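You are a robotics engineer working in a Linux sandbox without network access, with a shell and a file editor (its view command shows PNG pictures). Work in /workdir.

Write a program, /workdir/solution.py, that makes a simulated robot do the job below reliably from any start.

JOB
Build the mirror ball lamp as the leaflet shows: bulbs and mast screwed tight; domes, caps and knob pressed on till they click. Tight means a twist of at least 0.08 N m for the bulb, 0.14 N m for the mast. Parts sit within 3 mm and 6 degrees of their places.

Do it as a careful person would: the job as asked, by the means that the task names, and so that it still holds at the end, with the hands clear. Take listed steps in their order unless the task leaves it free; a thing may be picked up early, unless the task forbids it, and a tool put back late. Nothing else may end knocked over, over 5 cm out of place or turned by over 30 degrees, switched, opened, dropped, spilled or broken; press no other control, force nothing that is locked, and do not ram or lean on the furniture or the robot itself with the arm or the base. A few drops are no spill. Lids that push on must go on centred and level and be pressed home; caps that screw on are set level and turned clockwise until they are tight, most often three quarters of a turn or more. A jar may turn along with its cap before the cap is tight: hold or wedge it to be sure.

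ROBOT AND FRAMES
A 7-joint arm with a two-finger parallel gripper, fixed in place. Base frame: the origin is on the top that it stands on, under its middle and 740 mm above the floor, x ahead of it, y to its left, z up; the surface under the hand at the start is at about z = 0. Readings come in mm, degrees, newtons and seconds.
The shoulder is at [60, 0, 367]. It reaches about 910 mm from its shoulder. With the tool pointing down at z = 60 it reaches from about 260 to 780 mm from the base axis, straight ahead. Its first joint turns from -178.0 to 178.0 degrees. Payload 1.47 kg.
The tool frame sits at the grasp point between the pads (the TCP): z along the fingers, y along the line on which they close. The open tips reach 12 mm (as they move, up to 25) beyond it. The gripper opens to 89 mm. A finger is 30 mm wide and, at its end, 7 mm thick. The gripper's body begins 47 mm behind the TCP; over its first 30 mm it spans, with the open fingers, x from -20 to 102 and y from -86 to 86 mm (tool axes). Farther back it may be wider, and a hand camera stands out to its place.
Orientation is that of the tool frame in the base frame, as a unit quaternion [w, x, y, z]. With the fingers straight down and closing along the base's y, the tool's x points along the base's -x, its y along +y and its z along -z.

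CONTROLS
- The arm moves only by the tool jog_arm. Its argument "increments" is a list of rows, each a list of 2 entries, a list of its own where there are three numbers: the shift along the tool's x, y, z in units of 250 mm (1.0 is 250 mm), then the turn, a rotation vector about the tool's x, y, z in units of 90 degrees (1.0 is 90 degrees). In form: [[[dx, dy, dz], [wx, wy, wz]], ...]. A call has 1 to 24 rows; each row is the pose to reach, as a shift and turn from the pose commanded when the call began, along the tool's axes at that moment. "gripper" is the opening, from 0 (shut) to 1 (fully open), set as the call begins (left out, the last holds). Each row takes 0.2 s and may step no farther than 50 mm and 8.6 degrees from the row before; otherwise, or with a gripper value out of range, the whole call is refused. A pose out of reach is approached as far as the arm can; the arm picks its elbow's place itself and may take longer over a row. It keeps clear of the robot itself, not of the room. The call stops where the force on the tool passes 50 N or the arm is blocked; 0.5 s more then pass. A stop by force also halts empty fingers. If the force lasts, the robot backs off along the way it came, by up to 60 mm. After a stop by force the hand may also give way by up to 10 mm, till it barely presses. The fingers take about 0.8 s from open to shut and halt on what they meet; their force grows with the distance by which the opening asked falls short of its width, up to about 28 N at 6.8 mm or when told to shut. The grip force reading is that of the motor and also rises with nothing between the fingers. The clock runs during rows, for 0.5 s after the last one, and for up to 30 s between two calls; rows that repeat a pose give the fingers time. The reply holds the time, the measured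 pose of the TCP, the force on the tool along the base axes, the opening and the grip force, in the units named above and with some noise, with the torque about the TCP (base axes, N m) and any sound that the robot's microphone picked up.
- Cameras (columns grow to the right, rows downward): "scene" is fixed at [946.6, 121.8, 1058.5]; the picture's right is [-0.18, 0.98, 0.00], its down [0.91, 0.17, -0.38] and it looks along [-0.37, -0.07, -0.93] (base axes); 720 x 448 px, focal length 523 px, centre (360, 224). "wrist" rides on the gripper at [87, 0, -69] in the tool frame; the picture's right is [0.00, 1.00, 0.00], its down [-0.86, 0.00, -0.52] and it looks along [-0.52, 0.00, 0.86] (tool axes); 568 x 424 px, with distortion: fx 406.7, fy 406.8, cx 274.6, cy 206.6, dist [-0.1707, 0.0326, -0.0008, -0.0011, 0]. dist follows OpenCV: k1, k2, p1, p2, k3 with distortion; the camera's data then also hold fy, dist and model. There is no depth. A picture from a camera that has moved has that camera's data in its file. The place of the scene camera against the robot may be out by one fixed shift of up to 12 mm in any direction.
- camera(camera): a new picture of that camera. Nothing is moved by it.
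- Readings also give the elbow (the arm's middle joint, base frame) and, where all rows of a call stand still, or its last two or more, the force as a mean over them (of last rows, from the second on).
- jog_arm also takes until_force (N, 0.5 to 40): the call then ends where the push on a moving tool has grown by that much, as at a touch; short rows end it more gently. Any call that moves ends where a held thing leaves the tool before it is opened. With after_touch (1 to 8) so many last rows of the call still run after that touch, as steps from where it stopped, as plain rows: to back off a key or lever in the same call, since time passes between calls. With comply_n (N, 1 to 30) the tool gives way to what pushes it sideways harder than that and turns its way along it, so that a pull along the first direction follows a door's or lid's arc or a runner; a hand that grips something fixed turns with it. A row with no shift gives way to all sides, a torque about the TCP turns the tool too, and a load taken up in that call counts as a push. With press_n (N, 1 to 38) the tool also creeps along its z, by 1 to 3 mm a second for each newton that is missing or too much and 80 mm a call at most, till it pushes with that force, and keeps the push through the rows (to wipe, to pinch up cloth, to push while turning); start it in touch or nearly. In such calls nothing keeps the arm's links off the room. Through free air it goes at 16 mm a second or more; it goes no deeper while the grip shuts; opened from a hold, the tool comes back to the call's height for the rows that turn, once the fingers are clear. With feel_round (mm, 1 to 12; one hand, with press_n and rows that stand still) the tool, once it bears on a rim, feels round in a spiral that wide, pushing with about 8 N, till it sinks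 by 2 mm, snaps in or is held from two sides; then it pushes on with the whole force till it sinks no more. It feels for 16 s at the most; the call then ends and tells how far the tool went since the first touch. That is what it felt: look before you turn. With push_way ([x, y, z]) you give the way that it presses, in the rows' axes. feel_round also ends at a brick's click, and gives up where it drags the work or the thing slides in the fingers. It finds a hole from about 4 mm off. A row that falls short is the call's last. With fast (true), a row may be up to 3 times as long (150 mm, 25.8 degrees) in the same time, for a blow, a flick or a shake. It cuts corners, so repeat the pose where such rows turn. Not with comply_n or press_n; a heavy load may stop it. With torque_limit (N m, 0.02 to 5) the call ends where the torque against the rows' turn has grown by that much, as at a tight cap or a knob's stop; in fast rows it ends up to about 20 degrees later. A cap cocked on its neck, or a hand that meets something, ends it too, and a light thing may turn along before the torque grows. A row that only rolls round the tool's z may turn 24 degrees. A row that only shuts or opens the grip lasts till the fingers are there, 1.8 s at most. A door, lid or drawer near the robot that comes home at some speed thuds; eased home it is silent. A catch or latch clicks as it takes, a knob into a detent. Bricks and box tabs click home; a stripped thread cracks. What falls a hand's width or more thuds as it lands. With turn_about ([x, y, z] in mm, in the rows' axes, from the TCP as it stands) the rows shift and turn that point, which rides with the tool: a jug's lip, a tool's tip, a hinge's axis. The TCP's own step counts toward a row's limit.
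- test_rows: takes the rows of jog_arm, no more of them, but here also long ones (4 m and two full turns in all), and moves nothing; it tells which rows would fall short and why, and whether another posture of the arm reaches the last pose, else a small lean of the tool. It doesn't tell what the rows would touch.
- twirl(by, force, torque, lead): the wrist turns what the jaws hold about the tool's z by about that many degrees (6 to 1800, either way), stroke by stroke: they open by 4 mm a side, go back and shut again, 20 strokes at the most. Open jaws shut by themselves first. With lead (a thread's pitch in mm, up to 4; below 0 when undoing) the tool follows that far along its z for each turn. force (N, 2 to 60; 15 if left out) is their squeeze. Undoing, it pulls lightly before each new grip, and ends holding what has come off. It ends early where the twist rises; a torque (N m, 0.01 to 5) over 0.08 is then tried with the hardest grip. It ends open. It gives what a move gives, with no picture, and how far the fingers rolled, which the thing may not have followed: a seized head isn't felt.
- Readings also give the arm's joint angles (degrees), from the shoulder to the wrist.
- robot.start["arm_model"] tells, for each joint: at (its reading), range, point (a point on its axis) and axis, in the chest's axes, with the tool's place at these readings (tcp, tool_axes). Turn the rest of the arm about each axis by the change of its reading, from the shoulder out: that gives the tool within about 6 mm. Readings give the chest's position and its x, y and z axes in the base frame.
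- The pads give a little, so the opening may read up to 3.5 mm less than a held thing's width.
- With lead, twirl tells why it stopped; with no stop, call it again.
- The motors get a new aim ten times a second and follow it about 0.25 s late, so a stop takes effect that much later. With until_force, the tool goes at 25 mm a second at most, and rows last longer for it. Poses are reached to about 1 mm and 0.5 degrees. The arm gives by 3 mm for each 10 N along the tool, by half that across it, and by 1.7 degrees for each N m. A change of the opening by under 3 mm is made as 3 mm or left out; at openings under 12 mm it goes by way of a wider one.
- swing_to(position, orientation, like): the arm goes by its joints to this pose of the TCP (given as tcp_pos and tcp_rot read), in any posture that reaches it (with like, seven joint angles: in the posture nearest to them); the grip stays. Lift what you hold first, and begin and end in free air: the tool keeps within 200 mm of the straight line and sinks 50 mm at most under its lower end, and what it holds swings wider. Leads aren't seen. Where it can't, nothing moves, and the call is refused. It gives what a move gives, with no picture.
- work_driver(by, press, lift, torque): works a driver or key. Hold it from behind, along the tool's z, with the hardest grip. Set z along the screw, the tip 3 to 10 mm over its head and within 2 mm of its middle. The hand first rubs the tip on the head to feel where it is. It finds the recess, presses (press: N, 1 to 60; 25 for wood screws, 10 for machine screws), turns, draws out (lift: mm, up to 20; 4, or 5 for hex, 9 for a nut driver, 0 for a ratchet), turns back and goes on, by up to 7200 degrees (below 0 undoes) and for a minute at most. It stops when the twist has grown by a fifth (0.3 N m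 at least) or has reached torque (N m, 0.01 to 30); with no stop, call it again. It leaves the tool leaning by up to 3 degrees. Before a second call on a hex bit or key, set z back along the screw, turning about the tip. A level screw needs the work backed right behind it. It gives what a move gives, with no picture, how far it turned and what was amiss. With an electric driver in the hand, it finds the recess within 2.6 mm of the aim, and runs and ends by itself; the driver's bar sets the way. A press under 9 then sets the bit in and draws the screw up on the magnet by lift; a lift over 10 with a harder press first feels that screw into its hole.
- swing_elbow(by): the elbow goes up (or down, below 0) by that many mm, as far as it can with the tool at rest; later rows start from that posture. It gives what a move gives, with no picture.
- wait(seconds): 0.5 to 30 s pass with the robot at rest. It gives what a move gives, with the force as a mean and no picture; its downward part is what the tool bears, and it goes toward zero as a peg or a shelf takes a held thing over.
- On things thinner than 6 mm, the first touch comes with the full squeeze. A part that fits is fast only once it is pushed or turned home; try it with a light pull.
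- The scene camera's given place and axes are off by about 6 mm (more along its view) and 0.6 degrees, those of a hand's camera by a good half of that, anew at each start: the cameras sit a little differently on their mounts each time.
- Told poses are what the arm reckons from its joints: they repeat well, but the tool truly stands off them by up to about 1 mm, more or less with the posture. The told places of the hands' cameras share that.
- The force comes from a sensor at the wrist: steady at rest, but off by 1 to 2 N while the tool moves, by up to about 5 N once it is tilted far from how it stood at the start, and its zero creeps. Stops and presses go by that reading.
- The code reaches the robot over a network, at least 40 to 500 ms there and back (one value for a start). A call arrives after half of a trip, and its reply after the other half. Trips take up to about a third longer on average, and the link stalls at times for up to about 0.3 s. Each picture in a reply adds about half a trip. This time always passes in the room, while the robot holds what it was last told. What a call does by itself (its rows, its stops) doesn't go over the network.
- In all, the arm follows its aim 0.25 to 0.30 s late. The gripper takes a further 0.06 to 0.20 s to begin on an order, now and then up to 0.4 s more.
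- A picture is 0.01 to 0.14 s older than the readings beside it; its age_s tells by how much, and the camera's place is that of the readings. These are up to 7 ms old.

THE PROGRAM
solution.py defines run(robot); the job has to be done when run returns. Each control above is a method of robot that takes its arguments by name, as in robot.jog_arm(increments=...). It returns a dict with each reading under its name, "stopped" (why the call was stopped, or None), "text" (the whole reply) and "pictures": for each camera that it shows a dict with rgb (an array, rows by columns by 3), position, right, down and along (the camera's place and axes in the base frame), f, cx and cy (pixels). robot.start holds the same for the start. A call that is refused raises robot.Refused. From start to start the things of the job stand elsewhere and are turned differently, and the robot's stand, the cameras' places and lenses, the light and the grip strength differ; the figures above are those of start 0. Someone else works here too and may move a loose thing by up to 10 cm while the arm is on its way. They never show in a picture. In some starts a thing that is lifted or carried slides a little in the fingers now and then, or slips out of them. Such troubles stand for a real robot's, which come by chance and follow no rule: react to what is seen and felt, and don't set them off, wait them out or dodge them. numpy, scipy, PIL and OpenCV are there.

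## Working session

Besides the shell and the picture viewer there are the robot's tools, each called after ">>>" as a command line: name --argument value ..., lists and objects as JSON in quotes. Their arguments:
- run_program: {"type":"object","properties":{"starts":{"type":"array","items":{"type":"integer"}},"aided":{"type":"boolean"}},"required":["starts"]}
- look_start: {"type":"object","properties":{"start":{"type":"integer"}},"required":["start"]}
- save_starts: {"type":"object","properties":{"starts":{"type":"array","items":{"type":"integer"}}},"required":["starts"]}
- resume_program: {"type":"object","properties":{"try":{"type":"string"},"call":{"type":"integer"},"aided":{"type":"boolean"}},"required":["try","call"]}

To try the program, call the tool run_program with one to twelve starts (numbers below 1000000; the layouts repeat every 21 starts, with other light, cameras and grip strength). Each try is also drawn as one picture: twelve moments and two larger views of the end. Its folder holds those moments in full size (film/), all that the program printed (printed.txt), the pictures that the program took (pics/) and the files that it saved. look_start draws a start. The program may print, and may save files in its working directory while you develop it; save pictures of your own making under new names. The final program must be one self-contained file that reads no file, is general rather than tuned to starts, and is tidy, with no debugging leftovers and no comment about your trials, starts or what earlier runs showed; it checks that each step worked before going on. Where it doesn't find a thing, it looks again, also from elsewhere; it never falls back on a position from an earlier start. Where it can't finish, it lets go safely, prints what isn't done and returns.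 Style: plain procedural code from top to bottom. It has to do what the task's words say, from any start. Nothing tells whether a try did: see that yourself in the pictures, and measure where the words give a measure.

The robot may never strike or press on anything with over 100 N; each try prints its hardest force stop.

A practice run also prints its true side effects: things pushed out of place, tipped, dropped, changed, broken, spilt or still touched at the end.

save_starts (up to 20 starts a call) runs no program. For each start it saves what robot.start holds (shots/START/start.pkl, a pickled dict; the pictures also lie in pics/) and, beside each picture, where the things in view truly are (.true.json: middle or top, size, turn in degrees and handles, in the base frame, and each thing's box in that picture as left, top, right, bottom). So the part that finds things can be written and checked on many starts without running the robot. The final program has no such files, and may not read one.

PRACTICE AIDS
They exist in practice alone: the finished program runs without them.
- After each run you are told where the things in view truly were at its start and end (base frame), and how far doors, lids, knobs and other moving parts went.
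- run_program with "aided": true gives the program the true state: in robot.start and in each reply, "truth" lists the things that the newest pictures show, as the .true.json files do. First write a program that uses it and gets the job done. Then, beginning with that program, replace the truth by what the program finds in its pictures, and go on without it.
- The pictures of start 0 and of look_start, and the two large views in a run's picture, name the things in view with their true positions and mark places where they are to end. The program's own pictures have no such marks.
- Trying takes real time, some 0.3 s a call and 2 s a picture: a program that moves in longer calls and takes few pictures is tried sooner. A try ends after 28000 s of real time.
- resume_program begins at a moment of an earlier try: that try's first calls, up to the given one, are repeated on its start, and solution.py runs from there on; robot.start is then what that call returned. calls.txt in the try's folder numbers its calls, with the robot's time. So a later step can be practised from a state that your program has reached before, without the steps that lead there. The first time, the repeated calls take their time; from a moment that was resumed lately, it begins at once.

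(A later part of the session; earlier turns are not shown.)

```bash
cd /workdir && cat src/d_pictures.py
```

```text
# ---------------------------------------------------------------- pictures

TABLE_TINT = np.array([0.19, -0.20])
# Hue (degrees in the plane of log red/green and log blue/green), its spread, and the least saturation.
HUES = {"red": (-3, 28, 0.25), "orange": (-48, 17, 0.5), "yellow": (-82, 17, 0.36), "green": (-145, 40, 0.18),
        "blue": (120, 32, 0.24), "purple": (62, 28, 0.3), "tan": (-52, 24, 0.17)}


def ramp(value, low, high):
    return np.clip((value - low) / (high - low), 0, 1)


def told_camera(picture):
    axes = np.column_stack([picture["right"], picture["down"], picture["along"]])
    return pose(picture["position"], Rotation.from_matrix(axes).as_matrix())


def log_tints(picture):
    """Per pixel: log brightness, log red/green and log blue/green."""
    logs = np.log(cv2.GaussianBlur(picture["rgb"].astype(np.float32), (0, 0), 0.8) + 4)
    return np.dstack([logs.mean(axis=2), logs[..., 0] - logs[..., 1], logs[..., 2] - logs[..., 1]])


def colour_cast(pictures):
    """How far a camera's colours are off, judged by the table, which is the commonest warm colour."""
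    tints = np.vstack([log_tints(picture)[::2, ::2].reshape(-1, 3) for picture in pictures])
    warm = tints[(tints[:, 0] > 3.8) & (tints[:, 0] < 5.35) & (tints[:, 1] - tints[:, 2] > 0.22), 1:]
    counts, reds, blues = np.histogram2d(*warm.T, bins=60, range=[[-0.3, 0.9], [-0.9, 0.3]])
    i, j = np.unravel_index(cv2.GaussianBlur(counts, (0, 0), 1.5).argmax(), counts.shape)
    return np.median(warm[np.hypot(warm[:, 0] - reds[i], warm[:, 1] - blues[j]) < 0.1], axis=0) - TABLE_TINT


def make_view(picture, camera, balls):
    """A picture made ready for matching. Pixels that the given balls (the robot) cover are marked as hidden."""
    view = dict(pose=told_camera(picture), rgb=picture["rgb"], dist=picture.get("dist", np.zeros(5)),
                lens=np.array([[picture["f"], 0, picture["cx"]], [0, picture.get("fy", picture["f"]), picture["cy"]],
                               [0, 0, 1.0]]))
    if camera == "wrist":
        view["tool"] = view["pose"] @ inverse(state["told_mount"])
        view["pose"] = view["tool"] @ state["camera_mount"]
    light, red, blue = np.moveaxis(log_tints(picture) - np.r_[0, state["cast"][camera]].astype(np.float32), 2, 0)
    hue, saturation = np.degrees(np.arctan2(blue, red)), np.hypot(red, blue)
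    warmth = (red * TABLE_TINT[0] + blue * TABLE_TINT[1]) / (TABLE_TINT @ TABLE_TINT)
    colours = {name: ramp(np.abs((hue - middle + 180) % 360 - 180), spread * 1.2, spread * 0.7)
               * ramp(saturation, least * 0.7, least * 1.2) * ramp(light, 2.2, 2.8)
               for name, (middle, spread, least) in HUES.items()}
    colours["grey"] = ramp(warmth, 0.75, 0.4) * ramp(saturation, 0.45, 0.3) * ramp(light, 2.9, 3.5)
    colours["table"] = ramp(np.hypot(red - TABLE_TINT[0], blue - TABLE_TINT[1]), 0.16, 0.1) * ramp(light, 3.0, 3.4)
    colours["paper"] = ramp(warmth, 1.0, 0.75) * ramp(saturation, 0.4, 0.3) * ramp(light, 4.1, 4.6)
    tan = colours["tan"] * ramp(saturation, 0.7, 0.55) + 1e-4
    around = cv2.blur(light * tan, (121, 121)) / cv2.blur(tan, (121, 121))
    colours["wood"] = tan * ramp(light - around, 0.06, 0.2)
    view["colours"] = {name: colour.astype(np.float32) for name, colour in colours.items()}

    logs = np.log(cv2.GaussianBlur(picture["rgb"].astype(np.float32), (0, 0), 0.7) + 40)
    view["shades"] = logs @ np.array([[0.33, 0.34, 0.33], [1.6, -1.6, 0], [0.8, 0.8, -1.6]], np.float32).T
    dx, dy = (cv2.Sobel(view["shades"], cv2.CV_32F, *order, scale=1 / 8) for order in ((1, 0), (0, 1)))
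    xx, xy, yy = (cv2.GaussianBlur((a * b).sum(axis=2), (0, 0), 0.9) for a, b in ((dx, dx), (dx, dy), (dy, dy)))
    view["noise"] = np.sqrt(np.median((xx + yy)[light > 3.8])) if (light > 3.8).any() else 0.01
    view["grain"] = np.dstack([xx - yy, 2 * xy]) / (xx + yy + 0.02 ** 2 + (2 * view["noise"]) ** 2)[..., None]
    view["hidden"] = cover(view, balls)
    return view


def project(view, points):
    """Pixels of these points. Those behind the camera or far off to its side land outside the picture."""
    local = (np.asarray(points, float) - view["pose"][:3, 3]) @ view["pose"][:3, :3]
    depth = np.maximum(local[..., 2], 1e-3)
    x, y = local[..., 0] / depth, local[..., 1] / depth
    k1, k2, p1, p2, k3 = view["dist"]
    square = np.minimum(x * x + y * y, 2.0)
    radial = 1 + square * (k1 + square * (k2 + square * k3))
    bent = np.stack([x * radial + 2 * p1 * x * y + p2 * (square + 2 * x * x),
                     y * radial + 2 * p2 * x * y + p1 * (square + 2 * y * y)], axis=-1)
    return np.clip(bent * view["lens"].diagonal()[:2] + view["lens"][:2, 2], -5000, 5000)


def pixel_size(view, point):
    return np.linalg.norm(point - view["pose"][:3, 3], axis=-1) / view["lens"][0, 0]


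def cover(view, balls):
    """The mask of the pixels that these balls cover."""
    mask = np.zeros(view["rgb"].shape[:2], np.uint8)
    depths = (balls[:, :3] - view["pose"][:3, 3]) @ view["pose"][:3, 2]
    for pixel, radius, depth in zip(project(view, balls[:, :3]), balls[:, 3], depths):
        if depth > 3 * radius:
            cv2.circle(mask, (round(pixel[0]), round(pixel[1])), round(radius * view["lens"][0, 0] / depth + 2), 1, -1)
    return mask.astype(bool)


def sample(image, pixels):
    """The nearest pixels' values; those of the border outside the picture."""
    pixels = np.rint(pixels).astype(int)
    return image[np.clip(pixels[..., 1], 0, image.shape[0] - 1), np.clip(pixels[..., 0], 0, image.shape[1] - 1)]


def shown(view, pixels, hidden=None):
    height, width = view["rgb"].shape[:2]
    inside = (pixels[..., 0] > 2) & (pixels[..., 0] < width - 3) & (pixels[..., 1] > 2) & (pixels[..., 1] < height - 3)
    return inside & ~sample(view["hidden"] if hidden is None else hidden, pixels)


# ---------------------------------------------------------------- what things look like

LAMP_CIRCLES = [(31.15, PLATE_TOP), (25.1, PLATE_TOP), (11.15, SOCKET_TOP), (7, SOCKET_TOP - 0.7)]


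def circle(middle, radius, count):
    angles = np.arange(count) * 2 * np.pi / count
    spokes = np.column_stack([np.cos(angles), np.sin(angles), np.zeros(count)])
    return np.asarray(middle, float) + radius * spokes, np.cross(UP, spokes)


def polygon(corners, spacing):
    points, tangents = [], []
    for a, b in zip(np.array(corners, float), np.roll(corners, -1, axis=0)):
        count = int(np.linalg.norm(b - a) / spacing)
        points.append(a + (np.arange(count)[:, None] + 0.5) / count * (b - a))
        tangents.append(np.tile(unit(b - a), (count, 1)))
    return np.vstack(points), np.vstack(tangents)


def block(middle, half, top, foot=0.0):
    """Points along the upper and lower edges of a box."""
    corners = np.array([(-1, -1), (1, -1), (1, 1), (-1, 1)]) * half + middle
    return np.vstack([polygon(np.c_[corners, [height] * 4], 24)[0] for height in (foot, top)]
                     + [np.c_[corners, [height] * 4] for height in (foot, top)])


def pieces_of(kind):
    """Convex pieces that make up a thing, each as points in the thing's frame."""
    if kind == "lamp":
        return [block((0, 0), PLATE_HALF, PLATE_TOP)] + [
            np.vstack([circle((*spot, height), radius, 12)[0] for height in (PLATE_TOP, top)])
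            for spot, radius, top in LAMP_POSTS]
    if kind == "rack":
        return [block((RACK_MIDDLE, 0), RACK_HALF, RACK_TOP)]
    if kind == "leaflet":
        top = np.linspace((-LEAFLET_HALF_WIDTH, LEAFLET_BACK, LEAFLET_TOP), (LEAFLET_HALF_WIDTH, LEAFLET_BACK, LEAFLET_TOP), 20)
        return [np.vstack([block((0, 90), (LEAFLET_HALF_WIDTH, 90), 0), top])]
    if kind == "stand":
        return [block(STAND_MIDDLE, STAND_HALF, 100, 60)] + [
            np.vstack([circle((0, 0, height), radius, 24)[0] for height in heights])
            for radius, heights in ((102, (0, 60)), (70, (100, 300)))]
    rings = [circle((0, 0, height), radius, 20)[0] for radius, height in PARTS[kind]["outline"]]
    return [np.vstack(pair) for pair in zip(rings, rings[1:])]


def silhouettes(view, things, margin=1):
    """The mask of the pixels that these things cover, and so many more round them."""
    mask = np.zeros(view["rgb"].shape[:2], np.uint8)
    for thing in things:
        for piece in pieces_of(thing["kind"]):
            points = apply(thing["pose"], piece)
            points = points[(points - view["pose"][:3, 3]) @ view["pose"][:3, 2] > 15]
            if len(points) > 2:
                cv2.fillConvexPoly(mask, cv2.convexHull(np.rint(project(view, points)).astype(np.int32)), 1)
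    return cv2.dilate(mask, np.ones((2 * margin + 1,) * 2)) > 0


@functools.cache
def part_edges(kind, slant, distance, spacing):
    """The edges that a part shows, in its own frame: points, tangents and points just inside.

    The eye is on the side of x, at this distance from the part's middle and this angle from its axis.
    """
    part, eye = PARTS[kind], turn([0, 1, 0], slant) @ UP * distance + UP * length_of(kind) / 2
    profile = np.array([(0, 0)] + part["outline"] + [(0, length_of(kind))], float)
    steps = np.diff(profile, axis=0)
    normals = unit(steps[:, ::-1] * [1, -1])
    distance = max(eye[0], 1e-6)
    rows = []  # radius, height, angle, tangent (outward, round, up), normal (outward, up)
    for i, (radius, height) in enumerate(profile[1:-1]):
        before, after = normals[i], normals[i + 1]
        if before[0] * after[1] - before[1] * after[0] > 0:
            count = int(2 * np.pi * radius / spacing) + 1
            angles = np.arange(count) * 2 * np.pi / count
            faces = [n[0] * (distance * np.cos(angles) - radius) + n[1] * (eye[2] - height) > 0 for n in (before, after)]
            keep = faces[0] | faces[1] if before @ after < 0.5 else faces[0] ^ faces[1]
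            rows += [(radius, height, angle, 0, 1, 0, *unit(before + after)) for angle in angles[keep]]
    for start, step, normal in zip(profile, steps, normals):
        if normal[0] > 0.2:
            cosine = (start[0] - normal[1] * (eye[2] - start[1]) / normal[0]) / distance
            count = round(np.hypot(*step) / spacing) if abs(cosine) < 1 else 0
            rows += [(*(start + step * (k + 0.5) / count), side * np.arccos(cosine), -normal[1], 0, normal[0], *normal)
                     for k in range(count) for side in (-1, 1)]
    radius, height, angle, t_out, t_round, t_up, n_out, n_up = np.array(rows).T[..., None]
    spokes = np.hstack([np.cos(angle), np.sin(angle), 0 * angle])
    points, tangents = radius * spokes + height * UP, t_out * spokes + t_round * np.cross(UP, spokes) + t_up * UP
    inner = points - (0.22 * radius + 1) * (n_out * spokes + n_up * UP)
    path = points[:, None] + unit(eye - points)[:, None] * np.array([2, 4, 7, 11, 16, 23, 32, 45])[:, None]
    keep = (np.hypot(path[..., 0], path[..., 1]) > radius_of(kind, path[..., 2]) - 0.8).all(axis=1)
    points, tangents = points[keep], tangents[keep]
    hole = (part.get("mouth"), 0) if eye[2] < 0 else part.get("bore") if eye[2] > length_of(kind) else None
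    if hole and hole[0]:
        rim, rim_tangents = circle([0, 0, hole[1]], hole[0], int(2 * np.pi * hole[0] / spacing) + 4)
        top = rim + (eye - rim) * (length_of(kind) - hole[1]) / (eye[2] - hole[1]) * (hole[1] > 0)
        keep = np.hypot(top[:, 0], top[:, 1]) < radius_of(kind) - 1
        points, tangents = np.vstack([points, rim[keep]]), np.vstack([tangents, rim_tangents[keep]])
    return points, tangents, inner


def edges_of(kind, frame, view, spacing):
    """In the base frame: edge points, their tangents, and points that should have the thing's colour."""
    if kind == "lamp":
        lines = [circle((x, y, height), radius, int(6.3 * radius / spacing)) for x, y in SOCKETS.values()
                 for radius, height in LAMP_CIRCLES]
        inner = np.zeros((0, 3))
    elif kind == "rack":
        corners = np.array([(-1, -1), (1, -1), (1, 1), (-1, 1)]) * RACK_HALF + [RACK_MIDDLE, 0]
        lines = [polygon(np.c_[corners, [RACK_TOP] * 4], spacing * 2)]
        lines += [circle((x, y, RACK_TOP), 7.6, int(60 / spacing)) for x, y in RACK_HOLES]
        inner = (lines[0][0] - [RACK_MIDDLE, 0, 0]) * [0.95, 0.7, 1] + [RACK_MIDDLE, 0, 0]
    elif kind == "leaflet":
        half, middle = LEAFLET_HALF_WIDTH, np.array([0, LEAFLET_BACK, LEAFLET_TOP]) / 2
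        lines = [polygon([(-half, 0, 0), (half, 0, 0), (half, *middle[1:] * 2), (-half, *middle[1:] * 2)], spacing * 3)]
        inner = (lines[0][0] - middle) * 0.96 + middle
    else:
        x, y, z = (view["pose"][:3, 3] - middle_of(kind, frame)) @ frame[:3, :3]
        side = max(math.hypot(x, y), 1e-9)
        slant, distance = math.degrees(math.atan2(side, z)), math.hypot(side, z)
        points, tangents, inner = part_edges(kind, 2 * round(slant / 2), 1.07 ** round(math.log(distance, 1.07)), spacing)
        frame = frame @ pose([0, 0, 0], [[x / side, -y / side, 0], [y / side, x / side, 0], [0, 0, 1]])
        lines = [(points, tangents)]
    points, tangents = (np.vstack(column) for column in zip(*lines))
    return apply(frame, points), tangents @ frame[:3, :3].T, apply(frame, inner)


def colour_map(view, kind):
    return view["colours"][PARTS[kind]["colour"] if kind in PARTS else "wood" if kind == "rack" else "paper"]


def edge_pixels(view, points, tangents):
    pixels = project(view, points)
    along = unit(project(view, points + 0.3 * tangents) - pixels)
    return pixels, np.column_stack([along[:, 1], -along[:, 0]])


def doubled(normals):
    """Directions with their angles doubled, as the grain map holds them."""
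    return np.column_stack([normals[:, 0] ** 2 - normals[:, 1] ** 2, 2 * normals[:, 0] * normals[:, 1]])


# ---------------------------------------------------------------- fitting a pose to the edges

def edge_offsets(view, points, tangents, reach, hidden=None):
    """For the visible points: the point, its normal in the picture, the pixels to the nearest clear edge, a weight."""
    pixels, normals = edge_pixels(view, points, tangents)
    seen = shown(view, pixels, hidden)
    points, pixels, normals = points[seen], pixels[seen], normals[seen]
    if not len(points):
        return points, normals, np.zeros(0), np.zeros(0)
    steps = np.arange(-reach - 1.5, reach + 1.6, 0.25)
    lines = (pixels[:, None] + normals[:, None] * steps[:, None]).astype(np.float32)
    shades = cv2.remap(view["shades"], lines[..., 0], lines[..., 1], cv2.INTER_LINEAR, borderMode=cv2.BORDER_REPLICATE)
    slope, steps = np.linalg.norm(shades[:, 4:] - shades[:, :-4], axis=2), steps[2:-2]
    peaks = (slope >= np.roll(slope, 1, axis=1)) & (slope >= np.roll(slope, -1, axis=1)) & (np.abs(steps) <= reach)
    best = (np.sqrt(slope) * peaks * np.exp(-0.5 * (steps / reach) ** 2)).argmax(axis=1)
    strength = (slope * peaks)[np.arange(len(best)), best]
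    share = np.clip(slope - 0.7 * strength[:, None], 0, None) * (np.abs(steps - steps[best, None]) < 1.1)
    offsets = (share * steps).sum(axis=1) / (share.sum(axis=1) + 1e-9)
    facing = ramp((sample(view["grain"], pixels + normals * offsets[:, None]) * doubled(normals)).sum(axis=1), 0, 0.6)
    return points, normals, offsets, facing * ramp(strength, 1.5 * view["noise"], 1.5 * view["noise"] + 0.04)


def likeness(view, kind, frame, hidden=None):
    """How well the picture shows this thing there: (edges, colour, share of it in view), each up to 1."""
    points, tangents, inner = edges_of(kind, frame, view, 1.5)
    _, _, offsets, weights = edge_offsets(view, points, tangents, 2.5, hidden)
    if len(offsets) < 8:
        return 0.0, 0.0, 0.0
    slack = 0.8 + 0.3 / pixel_size(view, frame[:3, 3])
    inner = project(view, inner)
    inner = inner[shown(view, inner, hidden)]
    return (np.mean(weights * np.exp(-0.5 * (offsets / slack) ** 2)),
            sample(colour_map(view, kind), inner).mean() if len(inner) else 1.0, len(offsets) / len(points))


def ring_offsets(view, frame, reach, hidden):
    """The same for the middle lines of the lamp's coloured rings, which can be told from much farther off."""
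    rows = []
    for colour, spot in SOCKETS.items():
        points, tangents = circle((*spot, PLATE_TOP), 28.15, 60)
        points = apply(frame, points)
        pixels, normals = edge_pixels(view, points, tangents @ frame[:3, :3].T)
        seen = shown(view, pixels, hidden)
        half_band = 2.85 / pixel_size(view, points[0])
        steps = np.linspace(-1, 1, 41) * (reach + half_band + 1)
        band = sample(view["colours"][colour], pixels[seen, None] + normals[seen, None] * steps[:, None])
        width = band.sum(axis=1) * (steps[1] - steps[0]) / (2 * half_band)
        rows.append((points[seen], normals[seen], band @ steps / (band.sum(axis=1) + 1e-6),
                     ramp(width, 0.3, 0.7) * ramp(width, 2.0, 1.6)))
    return [np.concatenate(column) for column in zip(*rows)]


def offsets_of(view, kind, frame, reach, hidden=None):
    if kind == "lamp" and reach > 3:
        return ring_offsets(view, frame, reach, hidden)
    return edge_offsets(view, *edges_of(kind, frame, view, 1.5)[:2], reach, hidden)


def nudged(frame, twist):
    """The frame shifted (mm) and turned (degrees) in its own axes."""
    return frame @ pose(twist[:3], turn_matrix(twist[3:]))


def edge_motion(view, points, normals, frame):
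    """The pixels by which the edge points move along their normals for each unit of a twist in this frame."""
    axes = frame[:3, :3].T[:, None]
    moves = np.concatenate([axes + 0 * points, np.radians(np.cross(axes, points - frame[:3, 3]))])
    return ((project(view, points + 0.1 * moves) - project(view, points)) * normals).sum(axis=2).T / 0.1


def robust_step(motion, offsets, weights, reach, moved, spread):
    """The change of the unknowns that brings the model onto the edges, held back by how far they may stray."""
    step, prior = np.zeros(len(spread)), np.diag(1 / np.square(spread))
    for scale in (reach, reach / 2, reach / 3, reach / 4):
        trust = weights / (1 + ((offsets - motion @ step) / scale) ** 2) ** 2 * 0.5
        step = np.linalg.solve(motion.T @ (motion * trust[:, None]) + prior,
                               motion.T @ (offsets * trust) - prior @ moved)
    return step


def fit_pose(views, kind, frame, spread, pivot=None, reach=4, masks=None):
    """The pose near frame that fits the pictures. spread: how far it may stray, in the axes of pivot."""
    if pivot is None:
        pivot = pose(middle_of(kind, frame) if kind in PARTS else frame[:3, 3])
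    local, moved = inverse(pivot) @ frame, np.zeros(6)
    for reach in (reach, 0.7 * reach + 0.6, 0.4 * reach + 1.2, 2, 2):
        rows = []
        for view, hidden in zip(views, masks or [None] * len(views)):
            points, normals, offsets, weights = offsets_of(view, kind, frame, reach, hidden)
            rows.append((edge_motion(view, points, normals, shifted(pivot, pivot[:3, :3] @ moved[:3])), offsets, weights))
        moved += robust_step(*(np.concatenate(column) for column in zip(*rows)), reach, moved, spread)
        frame = nudged(pivot, moved) @ local
    return frame


def calibrate(views, lamp):
    """Corrects the place of the hand's camera on its mount, from pictures of the lamp. Gives the lamp's pose."""
    spread = np.array([4, 4, 4, 0.6, 0.6, 0.6, 10, 10, 1, 0.15, 0.15, 4])
    first_mount, first_lamp, moved = state["camera_mount"], lamp, np.zeros(12)
    for reach in (14, 12, 9, 6, 4, 2.5, 2, 2):
        rows = []
        for view in views:
            points, normals, offsets, weights = offsets_of(view, "lamp", lamp, reach)
            motion = [-edge_motion(view, points, normals, view["pose"]), edge_motion(view, points, normals, lamp)]
            rows.append((np.hstack(motion), offsets, weights))
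        moved += robust_step(*(np.concatenate(column) for column in zip(*rows)), reach, moved, spread)
        state["camera_mount"], lamp = nudged(first_mount, moved[:6]), nudged(first_lamp, moved[6:])
        for view in views:
            view["pose"] = view["tool"] @ state["camera_mount"]
    return lamp
```

```bash
cd /workdir && cat src/e_finding.py src/g_looking.py
```

```text
# ---------------------------------------------------------------- finding things in pictures

CELL = 4.0
STAND = dict(kind="stand", pose=np.eye(4))
ON_TABLE = np.array([8, 8, 0.7, 0.2, 0.2, 8])  # How far a fit may stray: freely along the table, hardly off it.


def marks_of(kind):
    """What a big thing shows from above: (colour, height, spots in its frame, weight)."""
    if kind == "lamp":
        return [(colour, PLATE_TOP, circle((*spot, 0), radius, count)[0], weight / 4) for colour, spot in SOCKETS.items()
                for radius, count, weight in ((28, 12, 1), (38, 6, -1))]
    if kind == "rack":
        corners = np.array([(-1, -1, 0), (1, -1, 0), (1, 1, 0), (-1, 1, 0)])
        return [("wood", RACK_TOP, polygon(corners * [RACK_HALF[0] + more, RACK_HALF[1] + more, 0], 18)[0]
                 + [RACK_MIDDLE, 0, 0], weight) for more, weight in ((-6, 1), (6, -1))]
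    marks = []
    for share in (0.05, 0.3, 0.55, 0.8):
        across = np.array([-1, -0.96, -0.5, 0, 0.5, 0.96, 1]) * (LEAFLET_HALF_WIDTH - 8)
        beside = np.array([-1, 1]) * (LEAFLET_HALF_WIDTH + 10)
        marks += [("paper", share * LEAFLET_TOP, np.c_[xs, 0 * xs + share * LEAFLET_BACK, 0 * xs], weight)
                  for xs, weight in ((across, 0.25), (beside, -0.12))]
    return marks + [("paper", 0, np.c_[across, 0 * across - 10, 0 * across], -0.4)]


def overhead(views, colour, points):
    """How much of this colour the pictures show at these points, on average."""
    total, count = np.zeros(points.shape[:-1], np.float32), np.zeros(points.shape[:-1], np.float32)
    for view in views:
        pixels = project(view, points)
        seen = shown(view, pixels)
        total += seen * sample(view["colours"][colour], pixels)
        count += seen
    return total / np.maximum(count, 1)


def locate_big(views, kind):
    """The pose of the lamp, the rack or the leaflet, and how well its marks match there."""
    low, high = state["table"][:, :2].min(axis=0) - 60, state["table"][:, :2].max(axis=0) + 60
    xs, ys = np.meshgrid(np.arange(low[0], high[0], CELL), np.arange(low[1], high[1], CELL), indexing="ij")
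    marks, border = marks_of(kind), 70
    layers = {(colour, height): np.pad(overhead(views, colour, np.dstack([xs, ys, 0 * xs + height])), border)
              for colour, height in {mark[:2] for mark in marks}}
    best, frame = -np.inf, None
    for yaw in range(0, 360, 3):
        score = np.zeros(xs.shape, np.float32)
        for colour, height, spots, weight in marks:
            for i, j in np.rint(spots @ turn(UP, yaw).T / CELL).astype(int)[:, :2] + border:
                score += layers[colour, height][i:i + xs.shape[0], j:j + xs.shape[1]] * (weight / len(spots))
        if score.max() > best:
            best, frame = score.max(), pose([xs.flat[score.argmax()], ys.flat[score.argmax()], 0], turn(UP, yaw))
    ways = [frame, frame @ pose([2 * RACK_MIDDLE, 0, 0], turn(UP, 180))] if kind == "rack" else [frame]
    ways = [fit_pose(views, kind, way, ON_TABLE, pose(apply(way, bounds_of(kind)[0]) * [1, 1, 0]), 6) for way in ways]
    return max(ways, key=lambda way: sum(np.prod(likeness(view, kind, way)[::2]) for view in views)), best


def ground_points(view, pixels, height):
    """Where the rays of these pixels meet the level plane at this height."""
    rays = cv2.undistortPoints(np.asarray(pixels, float).reshape(-1, 1, 2), view["lens"], np.array(view["dist"], float))
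    rays = np.c_[rays[:, 0], np.ones(len(rays))] @ view["pose"][:3, :3].T
    return view["pose"][:3, 3] + rays * (height - view["pose"][2, 3]) / np.minimum(rays[:, 2:], -0.05)


def over_table(points, margin=0.0):
    """Whether these points are above the table, or at most that far beyond its edge."""
    edges = ConvexHull(state["table"][:, :2]).equations
    return (points[..., :2] @ edges[:, :2].T + edges[:, 2]).max(axis=-1) < margin


def scan(view, kind, rise, hidden, wanted):
    """Rough poses at which the picture seems to show the part resting at this rise, best first.

    wanted(points) tells which places count.
    """
    height = middle_of(kind, resting_pose(kind, (0, 0), rise, 0))[2]
    size = pixel_size(view, ground_points(view, view["lens"][:2, 2], height)[0])
    colour = colour_map(view, kind)
    hollow = max(PARTS[kind].get("bore", (0,))[0], 2) / size
    gate = cv2.morphologyEx(((colour > 0.5) & ~hidden).astype(np.uint8), cv2.MORPH_OPEN, np.ones((3, 3)))
    gate = (cv2.dilate(gate, np.ones((2 * int(hollow) + 1,) * 2)) > 0) & ~hidden
    stride = max(2, round(min(radius_of(kind) / 6, 3) / size))
    pixels = np.argwhere(gate[::stride, ::stride])[:, ::-1] * stride
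    if not len(pixels):
        return []
    spots = ground_points(view, pixels, height)
    pixels, spots = pixels[wanted(spots)], spots[wanted(spots)]
    layers = [*np.moveaxis(cv2.GaussianBlur(view["grain"], (0, 0), 0.6 * stride), 2, 0), cv2.blur(colour, (3, 3)), 1]
    border = 250
    across, slanting, colour, visible = (np.pad(layer * ~hidden, border).astype(np.float32).ravel() for layer in layers)
    place = np.array([1, hidden.shape[1] + 2 * border])  # From a pixel to its place in these flat layers.
    yaws = [0] if abs(rise) == 90 else np.linspace(0, 360, int(max(length_of(kind), 44) * 0.55), endpoint=False)
    frames = [resting_pose(kind, (0, 0), rise, yaw) for yaw in yaws]
    scores, best_yaws = np.full(len(pixels), -np.inf), np.zeros(len(pixels))
    tiles = pixels // 96 @ [1, 100]
    for tile in np.unique(tiles):
        inside = np.flatnonzero(tiles == tile)
        spot, starts = spots[inside].mean(axis=0), (pixels[inside, None] + border) @ place
        middle = project(view, spot)
        for yaw, frame in zip(yaws, frames):
            spacing = (length_of(kind) + 2 * radius_of(kind)) / 22
            points, tangents, inner = edges_of(kind, shifted(frame, spot * [1, 1, 0]), view, spacing)
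            edges, normals = edge_pixels(view, points, tangents)
            edges, inner = (starts + np.rint(part - middle).astype(int).clip(-border, border) @ place
                            for part in (edges, project(view, inner[::2])))
            along = across[edges] @ doubled(normals)[:, 0] + slanting[edges] @ doubled(normals)[:, 1]
            score = (1.5 * along / (visible[edges].sum(axis=1) + 0.2 * len(points))
                     + 0.6 * colour[inner].sum(axis=1) / (visible[inner].sum(axis=1) + 0.1 * len(points)))
            better = score > scores[inside]
            scores[inside[better]], best_yaws[inside[better]] = score[better], yaw
    found = []
    while len(scores) and scores.max() > 0.6 and len(found) < 3 + PARTS[kind]["count"]:
        best = scores.argmax()
        found.append((scores[best], resting_pose(kind, spots[best], rise, best_yaws[best])))
        scores[np.linalg.norm(spots - spots[best], axis=1) < max(radius_of(kind), length_of(kind) / 3)] = 0
    return found


def share_in_view(view, hidden, kind, frame):
    return shown(view, project(view, edges_of(kind, frame, view, 1.5)[0]), hidden).mean()


def fit_resting(views, masks, kind, frame):
    """Fits a part that rests on the table, and tells how well the pictures then show it."""
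    upright = abs(frame[2, 2]) > 0.95
    pivot = pose(middle_of(kind, frame), np.eye(3) if upright else axes_from(UP, frame[:3, 2]))
    spread = [6, 6, 0.7, 0.3, 0.3, 0.01] if upright else [6, 6, 1.0, 0.01, 3 if kind == "bulb" else 0.5, 10]
    size = min(pixel_size(view, pivot[:3, 3]) for view in views)
    ways = [frame]
    if abs(frame[2, 2]) < 0.03 and kind != "bulb":  # End for end it looks nearly the same.
        ways += [frame @ pose([0, 0, length_of(kind) * share], turn([1, 0, 0], 180)) for share in (0.92, 1, 1.08)]
    ways = [fit_pose(views, kind, way, spread, pivot, np.clip(4 / size, 3, 9), masks) for way in ways]
    return max([(way, match(views, masks, kind, way)) for way in ways], key=lambda fit: fit[1])


def match(views, masks, kind, frame):
    """One number for how well the pictures show the part there; the best two pictures count."""
    marks = np.array([likeness(view, kind, frame, mask) for view, mask in zip(views, masks)])
    scores = np.sort(marks[:, 0] * (0.4 + 0.6 * ramp(marks[:, 1], 0.2, 0.8)) * ramp(marks[:, 2], 0.2, 0.8))[::-1]
    return scores[0] if (marks[:, 2] > 0.7).sum() < 2 else 0.7 * scores[0] + 0.3 * scores[1]


def detect(views, kind, known, wanted, fallen):
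    """The poses at which the pictures show parts of this kind apart from the known things, with their match."""
    masks = [view["hidden"] | silhouettes(view, known + [STAND], 2) for view in views]
    rough = [guess for view, mask in zip(views, masks) for rise in resting_rises(kind, fallen)
             for guess in scan(view, kind, rise, mask, wanted)]
    fitted, tried = [], []
    for _, frame in sorted(rough, key=lambda guess: -guess[0]):
        if len(tried) < 3 + 3 * PARTS[kind]["count"] and not any(
                np.linalg.norm(middle_of(kind, frame) - middle_of(kind, other)) < 6
                and angle_between(frame[:3, 2], other[:3, 2]) < 20 for other in tried):
            tried.append(frame)
            seeing = sorted(zip(views, masks), key=lambda pair: -share_in_view(*pair, kind, frame))[:3]
            seeing = [pair for pair in seeing if share_in_view(*pair, kind, frame) > 0.3]
            fitted += [fit_resting(*zip(*seeing), kind, frame)] if seeing else []
    found = []
    for frame, score in sorted(fitted, key=lambda fit: -fit[1]):
        core = place_balls(frame[None], part_balls(kind) * [1, 1, 1, 0.5])
        if clearance(core, known + [dict(kind=kind, pose=other) for other, _ in found], table=False)[0] > 0:
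            found.append((frame, score))
    return found


# ---------------------------------------------------------------- looking

SEARCH_ORDER = ["blue dome", "green dome", "yellow dome", "red dome", "ball", "fuse cap", "collar", "top cap", "mast",
                "bulb", "reflector", "knob", "fuse"]
SURE = 0.5  # The least match at which a part counts as seen.


def take_view(robot):
    """A picture of the hand's camera, with the hand and what it holds masked."""
    picture = robot.camera(camera="wrist")["pictures"]["wrist"]
    dbg_picture(picture)  # DBG
    return make_view(picture, "wrist", place_balls(state["tool"][None], loaded_hand())[0])


def viewpoints(points, distance, leans, yaw_step=30):
    """Tool poses from which the hand's camera looks at the points, and the lean of each."""
    tools, slants = [], []
    for point in points:
        for lean in leans:
            for way in range(0, 360, 60) if lean else [0]:
                along = turn(heading(way), lean) @ -UP
                for yaw in range(0, 360, yaw_step):
                    camera = pose(point - along * distance, axes_from(along, heading(yaw)))
                    tools.append(camera @ inverse(state["camera_mount"]))
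                    slants.append(lean)
    return np.array(tools), np.array(slants)


def free_postures(tools, gap=25):
    """Joint angles for these tool poses, and their cost: infinite if out of reach or too near something."""
    joints, reached = postures(tools)
    costs = np.full(len(tools), np.inf)
    usable = np.flatnonzero(reached)
    usable = usable[posture_clearance(joints[usable]) > gap]
    costs[usable] = posture_cost(joints[usable]) + np.abs(joints[usable] - state["joints"]).max(axis=1) / 120
    return joints, costs


def table_cells(views):
    """Spots on the table, 20 mm apart: all that lie within the outline of what the pictures show of it."""
    xs, ys = np.meshgrid(np.arange(-500, 1000, 20.0), np.arange(-1000, 1000, 20.0))
    cells = np.column_stack([xs.ravel(), ys.ravel(), 0 * xs.ravel()])
    brown = np.zeros(len(cells), bool)
    for view in views:
        pixels = project(view, cells)
        brown |= shown(view, pixels) & (sample(view["colours"]["table"], pixels) > 0.7)
    brown = cv2.morphologyEx(brown.reshape(xs.shape).astype(np.uint8), cv2.MORPH_OPEN, np.ones((2, 2)), anchor=(0, 0))
    labels = cv2.connectedComponents(cv2.dilate(brown, np.ones((5, 5))))[1] * brown
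    largest = labels == 1 + np.bincount(labels.ravel())[1:].argmax()
    outline = cv2.convexHull(cv2.findNonZero(largest.astype(np.uint8)))
    return cells[cv2.fillConvexPoly(np.zeros_like(brown), outline, 1).ravel() > 0]


def survey(robot, cells):
    """Takes pictures from high up until the table within reach has been seen. Yields each as it comes."""
    reach = np.hypot(cells[:, 0], cells[:, 1])
    unseen = cells[(reach < 930) & (stand_clearance(np.c_[cells + UP * 80, 0 * reach][:, None]) > 0)]
    tools, slants = viewpoints(unseen[::17], 445, (0, 16), 60)
    joints, costs = free_postures(tools)
    usable = np.isfinite(costs)
    tools, joints, slants = tools[usable], joints[usable], slants[usable]
    probe = dict(state["empty_view"])
    sights = []
    for tool in tools:
        probe["pose"] = tool @ state["camera_mount"]
        sights.append(shown(probe, project(probe, unseen)))
    sights, wanted = np.array(sights), np.ones(len(unseen), bool)
    while True:
        gains = (sights & wanted).sum(axis=1)
        moves = np.abs(joints - state["joints"]).max(axis=1)
        best = (gains * (1 - slants / 200) / (1 + 0.1 * posture_cost(joints) + moves / 600)).argmax()
        if gains[best] < 8:
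            return
        wanted &= ~sights[best]
        travel(robot, joints[best])
        yield take_view(robot)


def look_at(robot, point, distance, leans=(0, 20), unlike=()):
    """A picture of this point from an easy posture; if it can be, from another side than the given pictures."""
    for farther in (1, 1.25, 1.6):
        tools, slants = viewpoints([point], distance * farther, leans)
        joints, costs = free_postures(tools)
        costs += slants / 40
        for view in unlike:
            turns = np.linalg.norm(turn_vector(view["tool"][:3, :3].T @ tools[:, :3, :3]), axis=1)
            costs += 6 * np.exp(-(turns / 60) ** 2)
        if np.isfinite(costs.min()):
            travel(robot, joints[costs.argmin()])
            return take_view(robot)
    raise Trouble("no place to look from")


def set_lamp(frame):
    """Notes where the lamp stands, and with it the parts that are on it."""
    state["lamp"]["pose"] = frame
    for thing in state["things"]:
        if thing["seat"] is not None:
            thing["pose"] = frame @ thing["seat"]


def place_fuse():
    """A fuse that is still in the rack stands in its hole."""
    for thing in state["things"]:
        if thing["racked"]:
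            thing["pose"] = shifted(state["rack"]["pose"], UP * 5)


def assign(views, kinds, wanted, fallen):
    """Gives the parts of these kinds whose place is not known the places at which the pictures show such parts."""
    for kind in sorted(kinds, key=SEARCH_ORDER.index):
        lost = [thing for thing in state["things"] if thing["kind"] == kind and thing["pose"] is None]
        if lost:
            found = detect(views, kind, obstacles(), wanted, fallen)
            dbg('assign', kind, [round(float(s), 2) for _, s in found[:len(lost) + 1]])  # DBG
            for thing, (frame, score) in zip(lost, found):
                if score > SURE:
                    thing["pose"] = frame


def explore(robot):
    """Finds the lamp, the rack, the leaflet and the parts, and calibrates the hand's camera on the way."""
    jog(robot, shifted(state["tool"], UP * max(0, 380 - state["tool"][2, 3])))
    scene = make_view(robot.start["pictures"]["scene"], "scene", np.zeros((0, 4)))
    views = list(survey(robot, table_cells([scene])))
    picture = robot.camera(camera="scene")["pictures"]["scene"]
    robot_balls = np.vstack([place_balls(state["tool"][None], loaded_hand())[0], arm_balls(state["joints"][None])[0]])
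    scene = make_view(picture, "scene", robot_balls)
    state["table"] = table_cells(views + [scene])
    state["leaflet"]["pose"] = locate_big(views + [scene], "leaflet")[0]
    lamp = locate_big(views, "lamp")[0]
    set_lamp(lamp)
    close = []
    for leans in ((0,), (0, 25), (25,), (25,)):
        close.append(look_at(robot, apply(lamp, UP * PLATE_TOP), 280, leans, close))
    views += close
    set_lamp(calibrate(views, lamp))
    state["rack"]["pose"] = locate_big(views, "rack")[0]
    place_fuse()
    assign(views, SEARCH_ORDER[:-1], lambda spots: over_table(spots, 25), False)


def find_part(robot, thing):
    """Looks for a part whose place is not known: round where it was, from two sides, then all over the table."""
    views = []
    if thing["near"] is not None:
        near = thing["near"] * [1, 1, 0]
        for leans in ((0, 20), (20,)):
            views.append(look_at(robot, near, 400, leans, views))
        assign(views, [thing["kind"]], lambda spots: np.linalg.norm(spots - near, axis=1) < 260, True)
    if thing["pose"] is None:
        views += survey(robot, state["table"])
        assign(views, [thing["kind"]], lambda spots: over_table(spots, 25), True)
    if thing["pose"] is None:
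        raise Trouble(f"the {thing['kind']} is not to be seen")


def find_big(robot, thing):
    """Looks for the lamp or the rack round where it was."""
    kind = thing["kind"]
    views = [look_at(robot, apply(thing["pose"], bounds_of(kind)[0]), 450)]
    views.append(look_at(robot, apply(locate_big(views, kind)[0], bounds_of(kind)[0]), 340, (0, 20), views))
    thing["pose"] = locate_big(views, kind)[0]
    set_lamp(state["lamp"]["pose"])
    place_fuse()


def begin(robot):
    start = robot.start
    learn_arm(start["arm_model"], np.array(start["chest position"]))
    state.update(held=None, shunned=[])
    note(start)
    kinds = ["lamp", "rack", "leaflet"] + [kind for kind, part in PARTS.items() for _ in range(part["count"])]
    things = [dict(kind=kind, pose=None, near=None, seat=None, racked=kind == "fuse") for kind in kinds]
    state.update(things=things, lamp=things[0], rack=things[1], leaflet=things[2],
                 cast={camera: colour_cast([picture]) for camera, picture in start["pictures"].items()},
                 told_mount=inverse(state["tool"]) @ told_camera(start["pictures"]["wrist"]))
    state["camera_mount"] = state["told_mount"]
    view = make_view(start["pictures"]["wrist"], "wrist", place_balls(state["tool"][None], loaded_hand())[0])
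    view["hidden"] = cv2.dilate(np.pad(view["hidden"][1:-1, 1:-1], 1, constant_values=1).astype(np.uint8), np.ones((61, 61))) > 0
    state["empty_view"] = view
```

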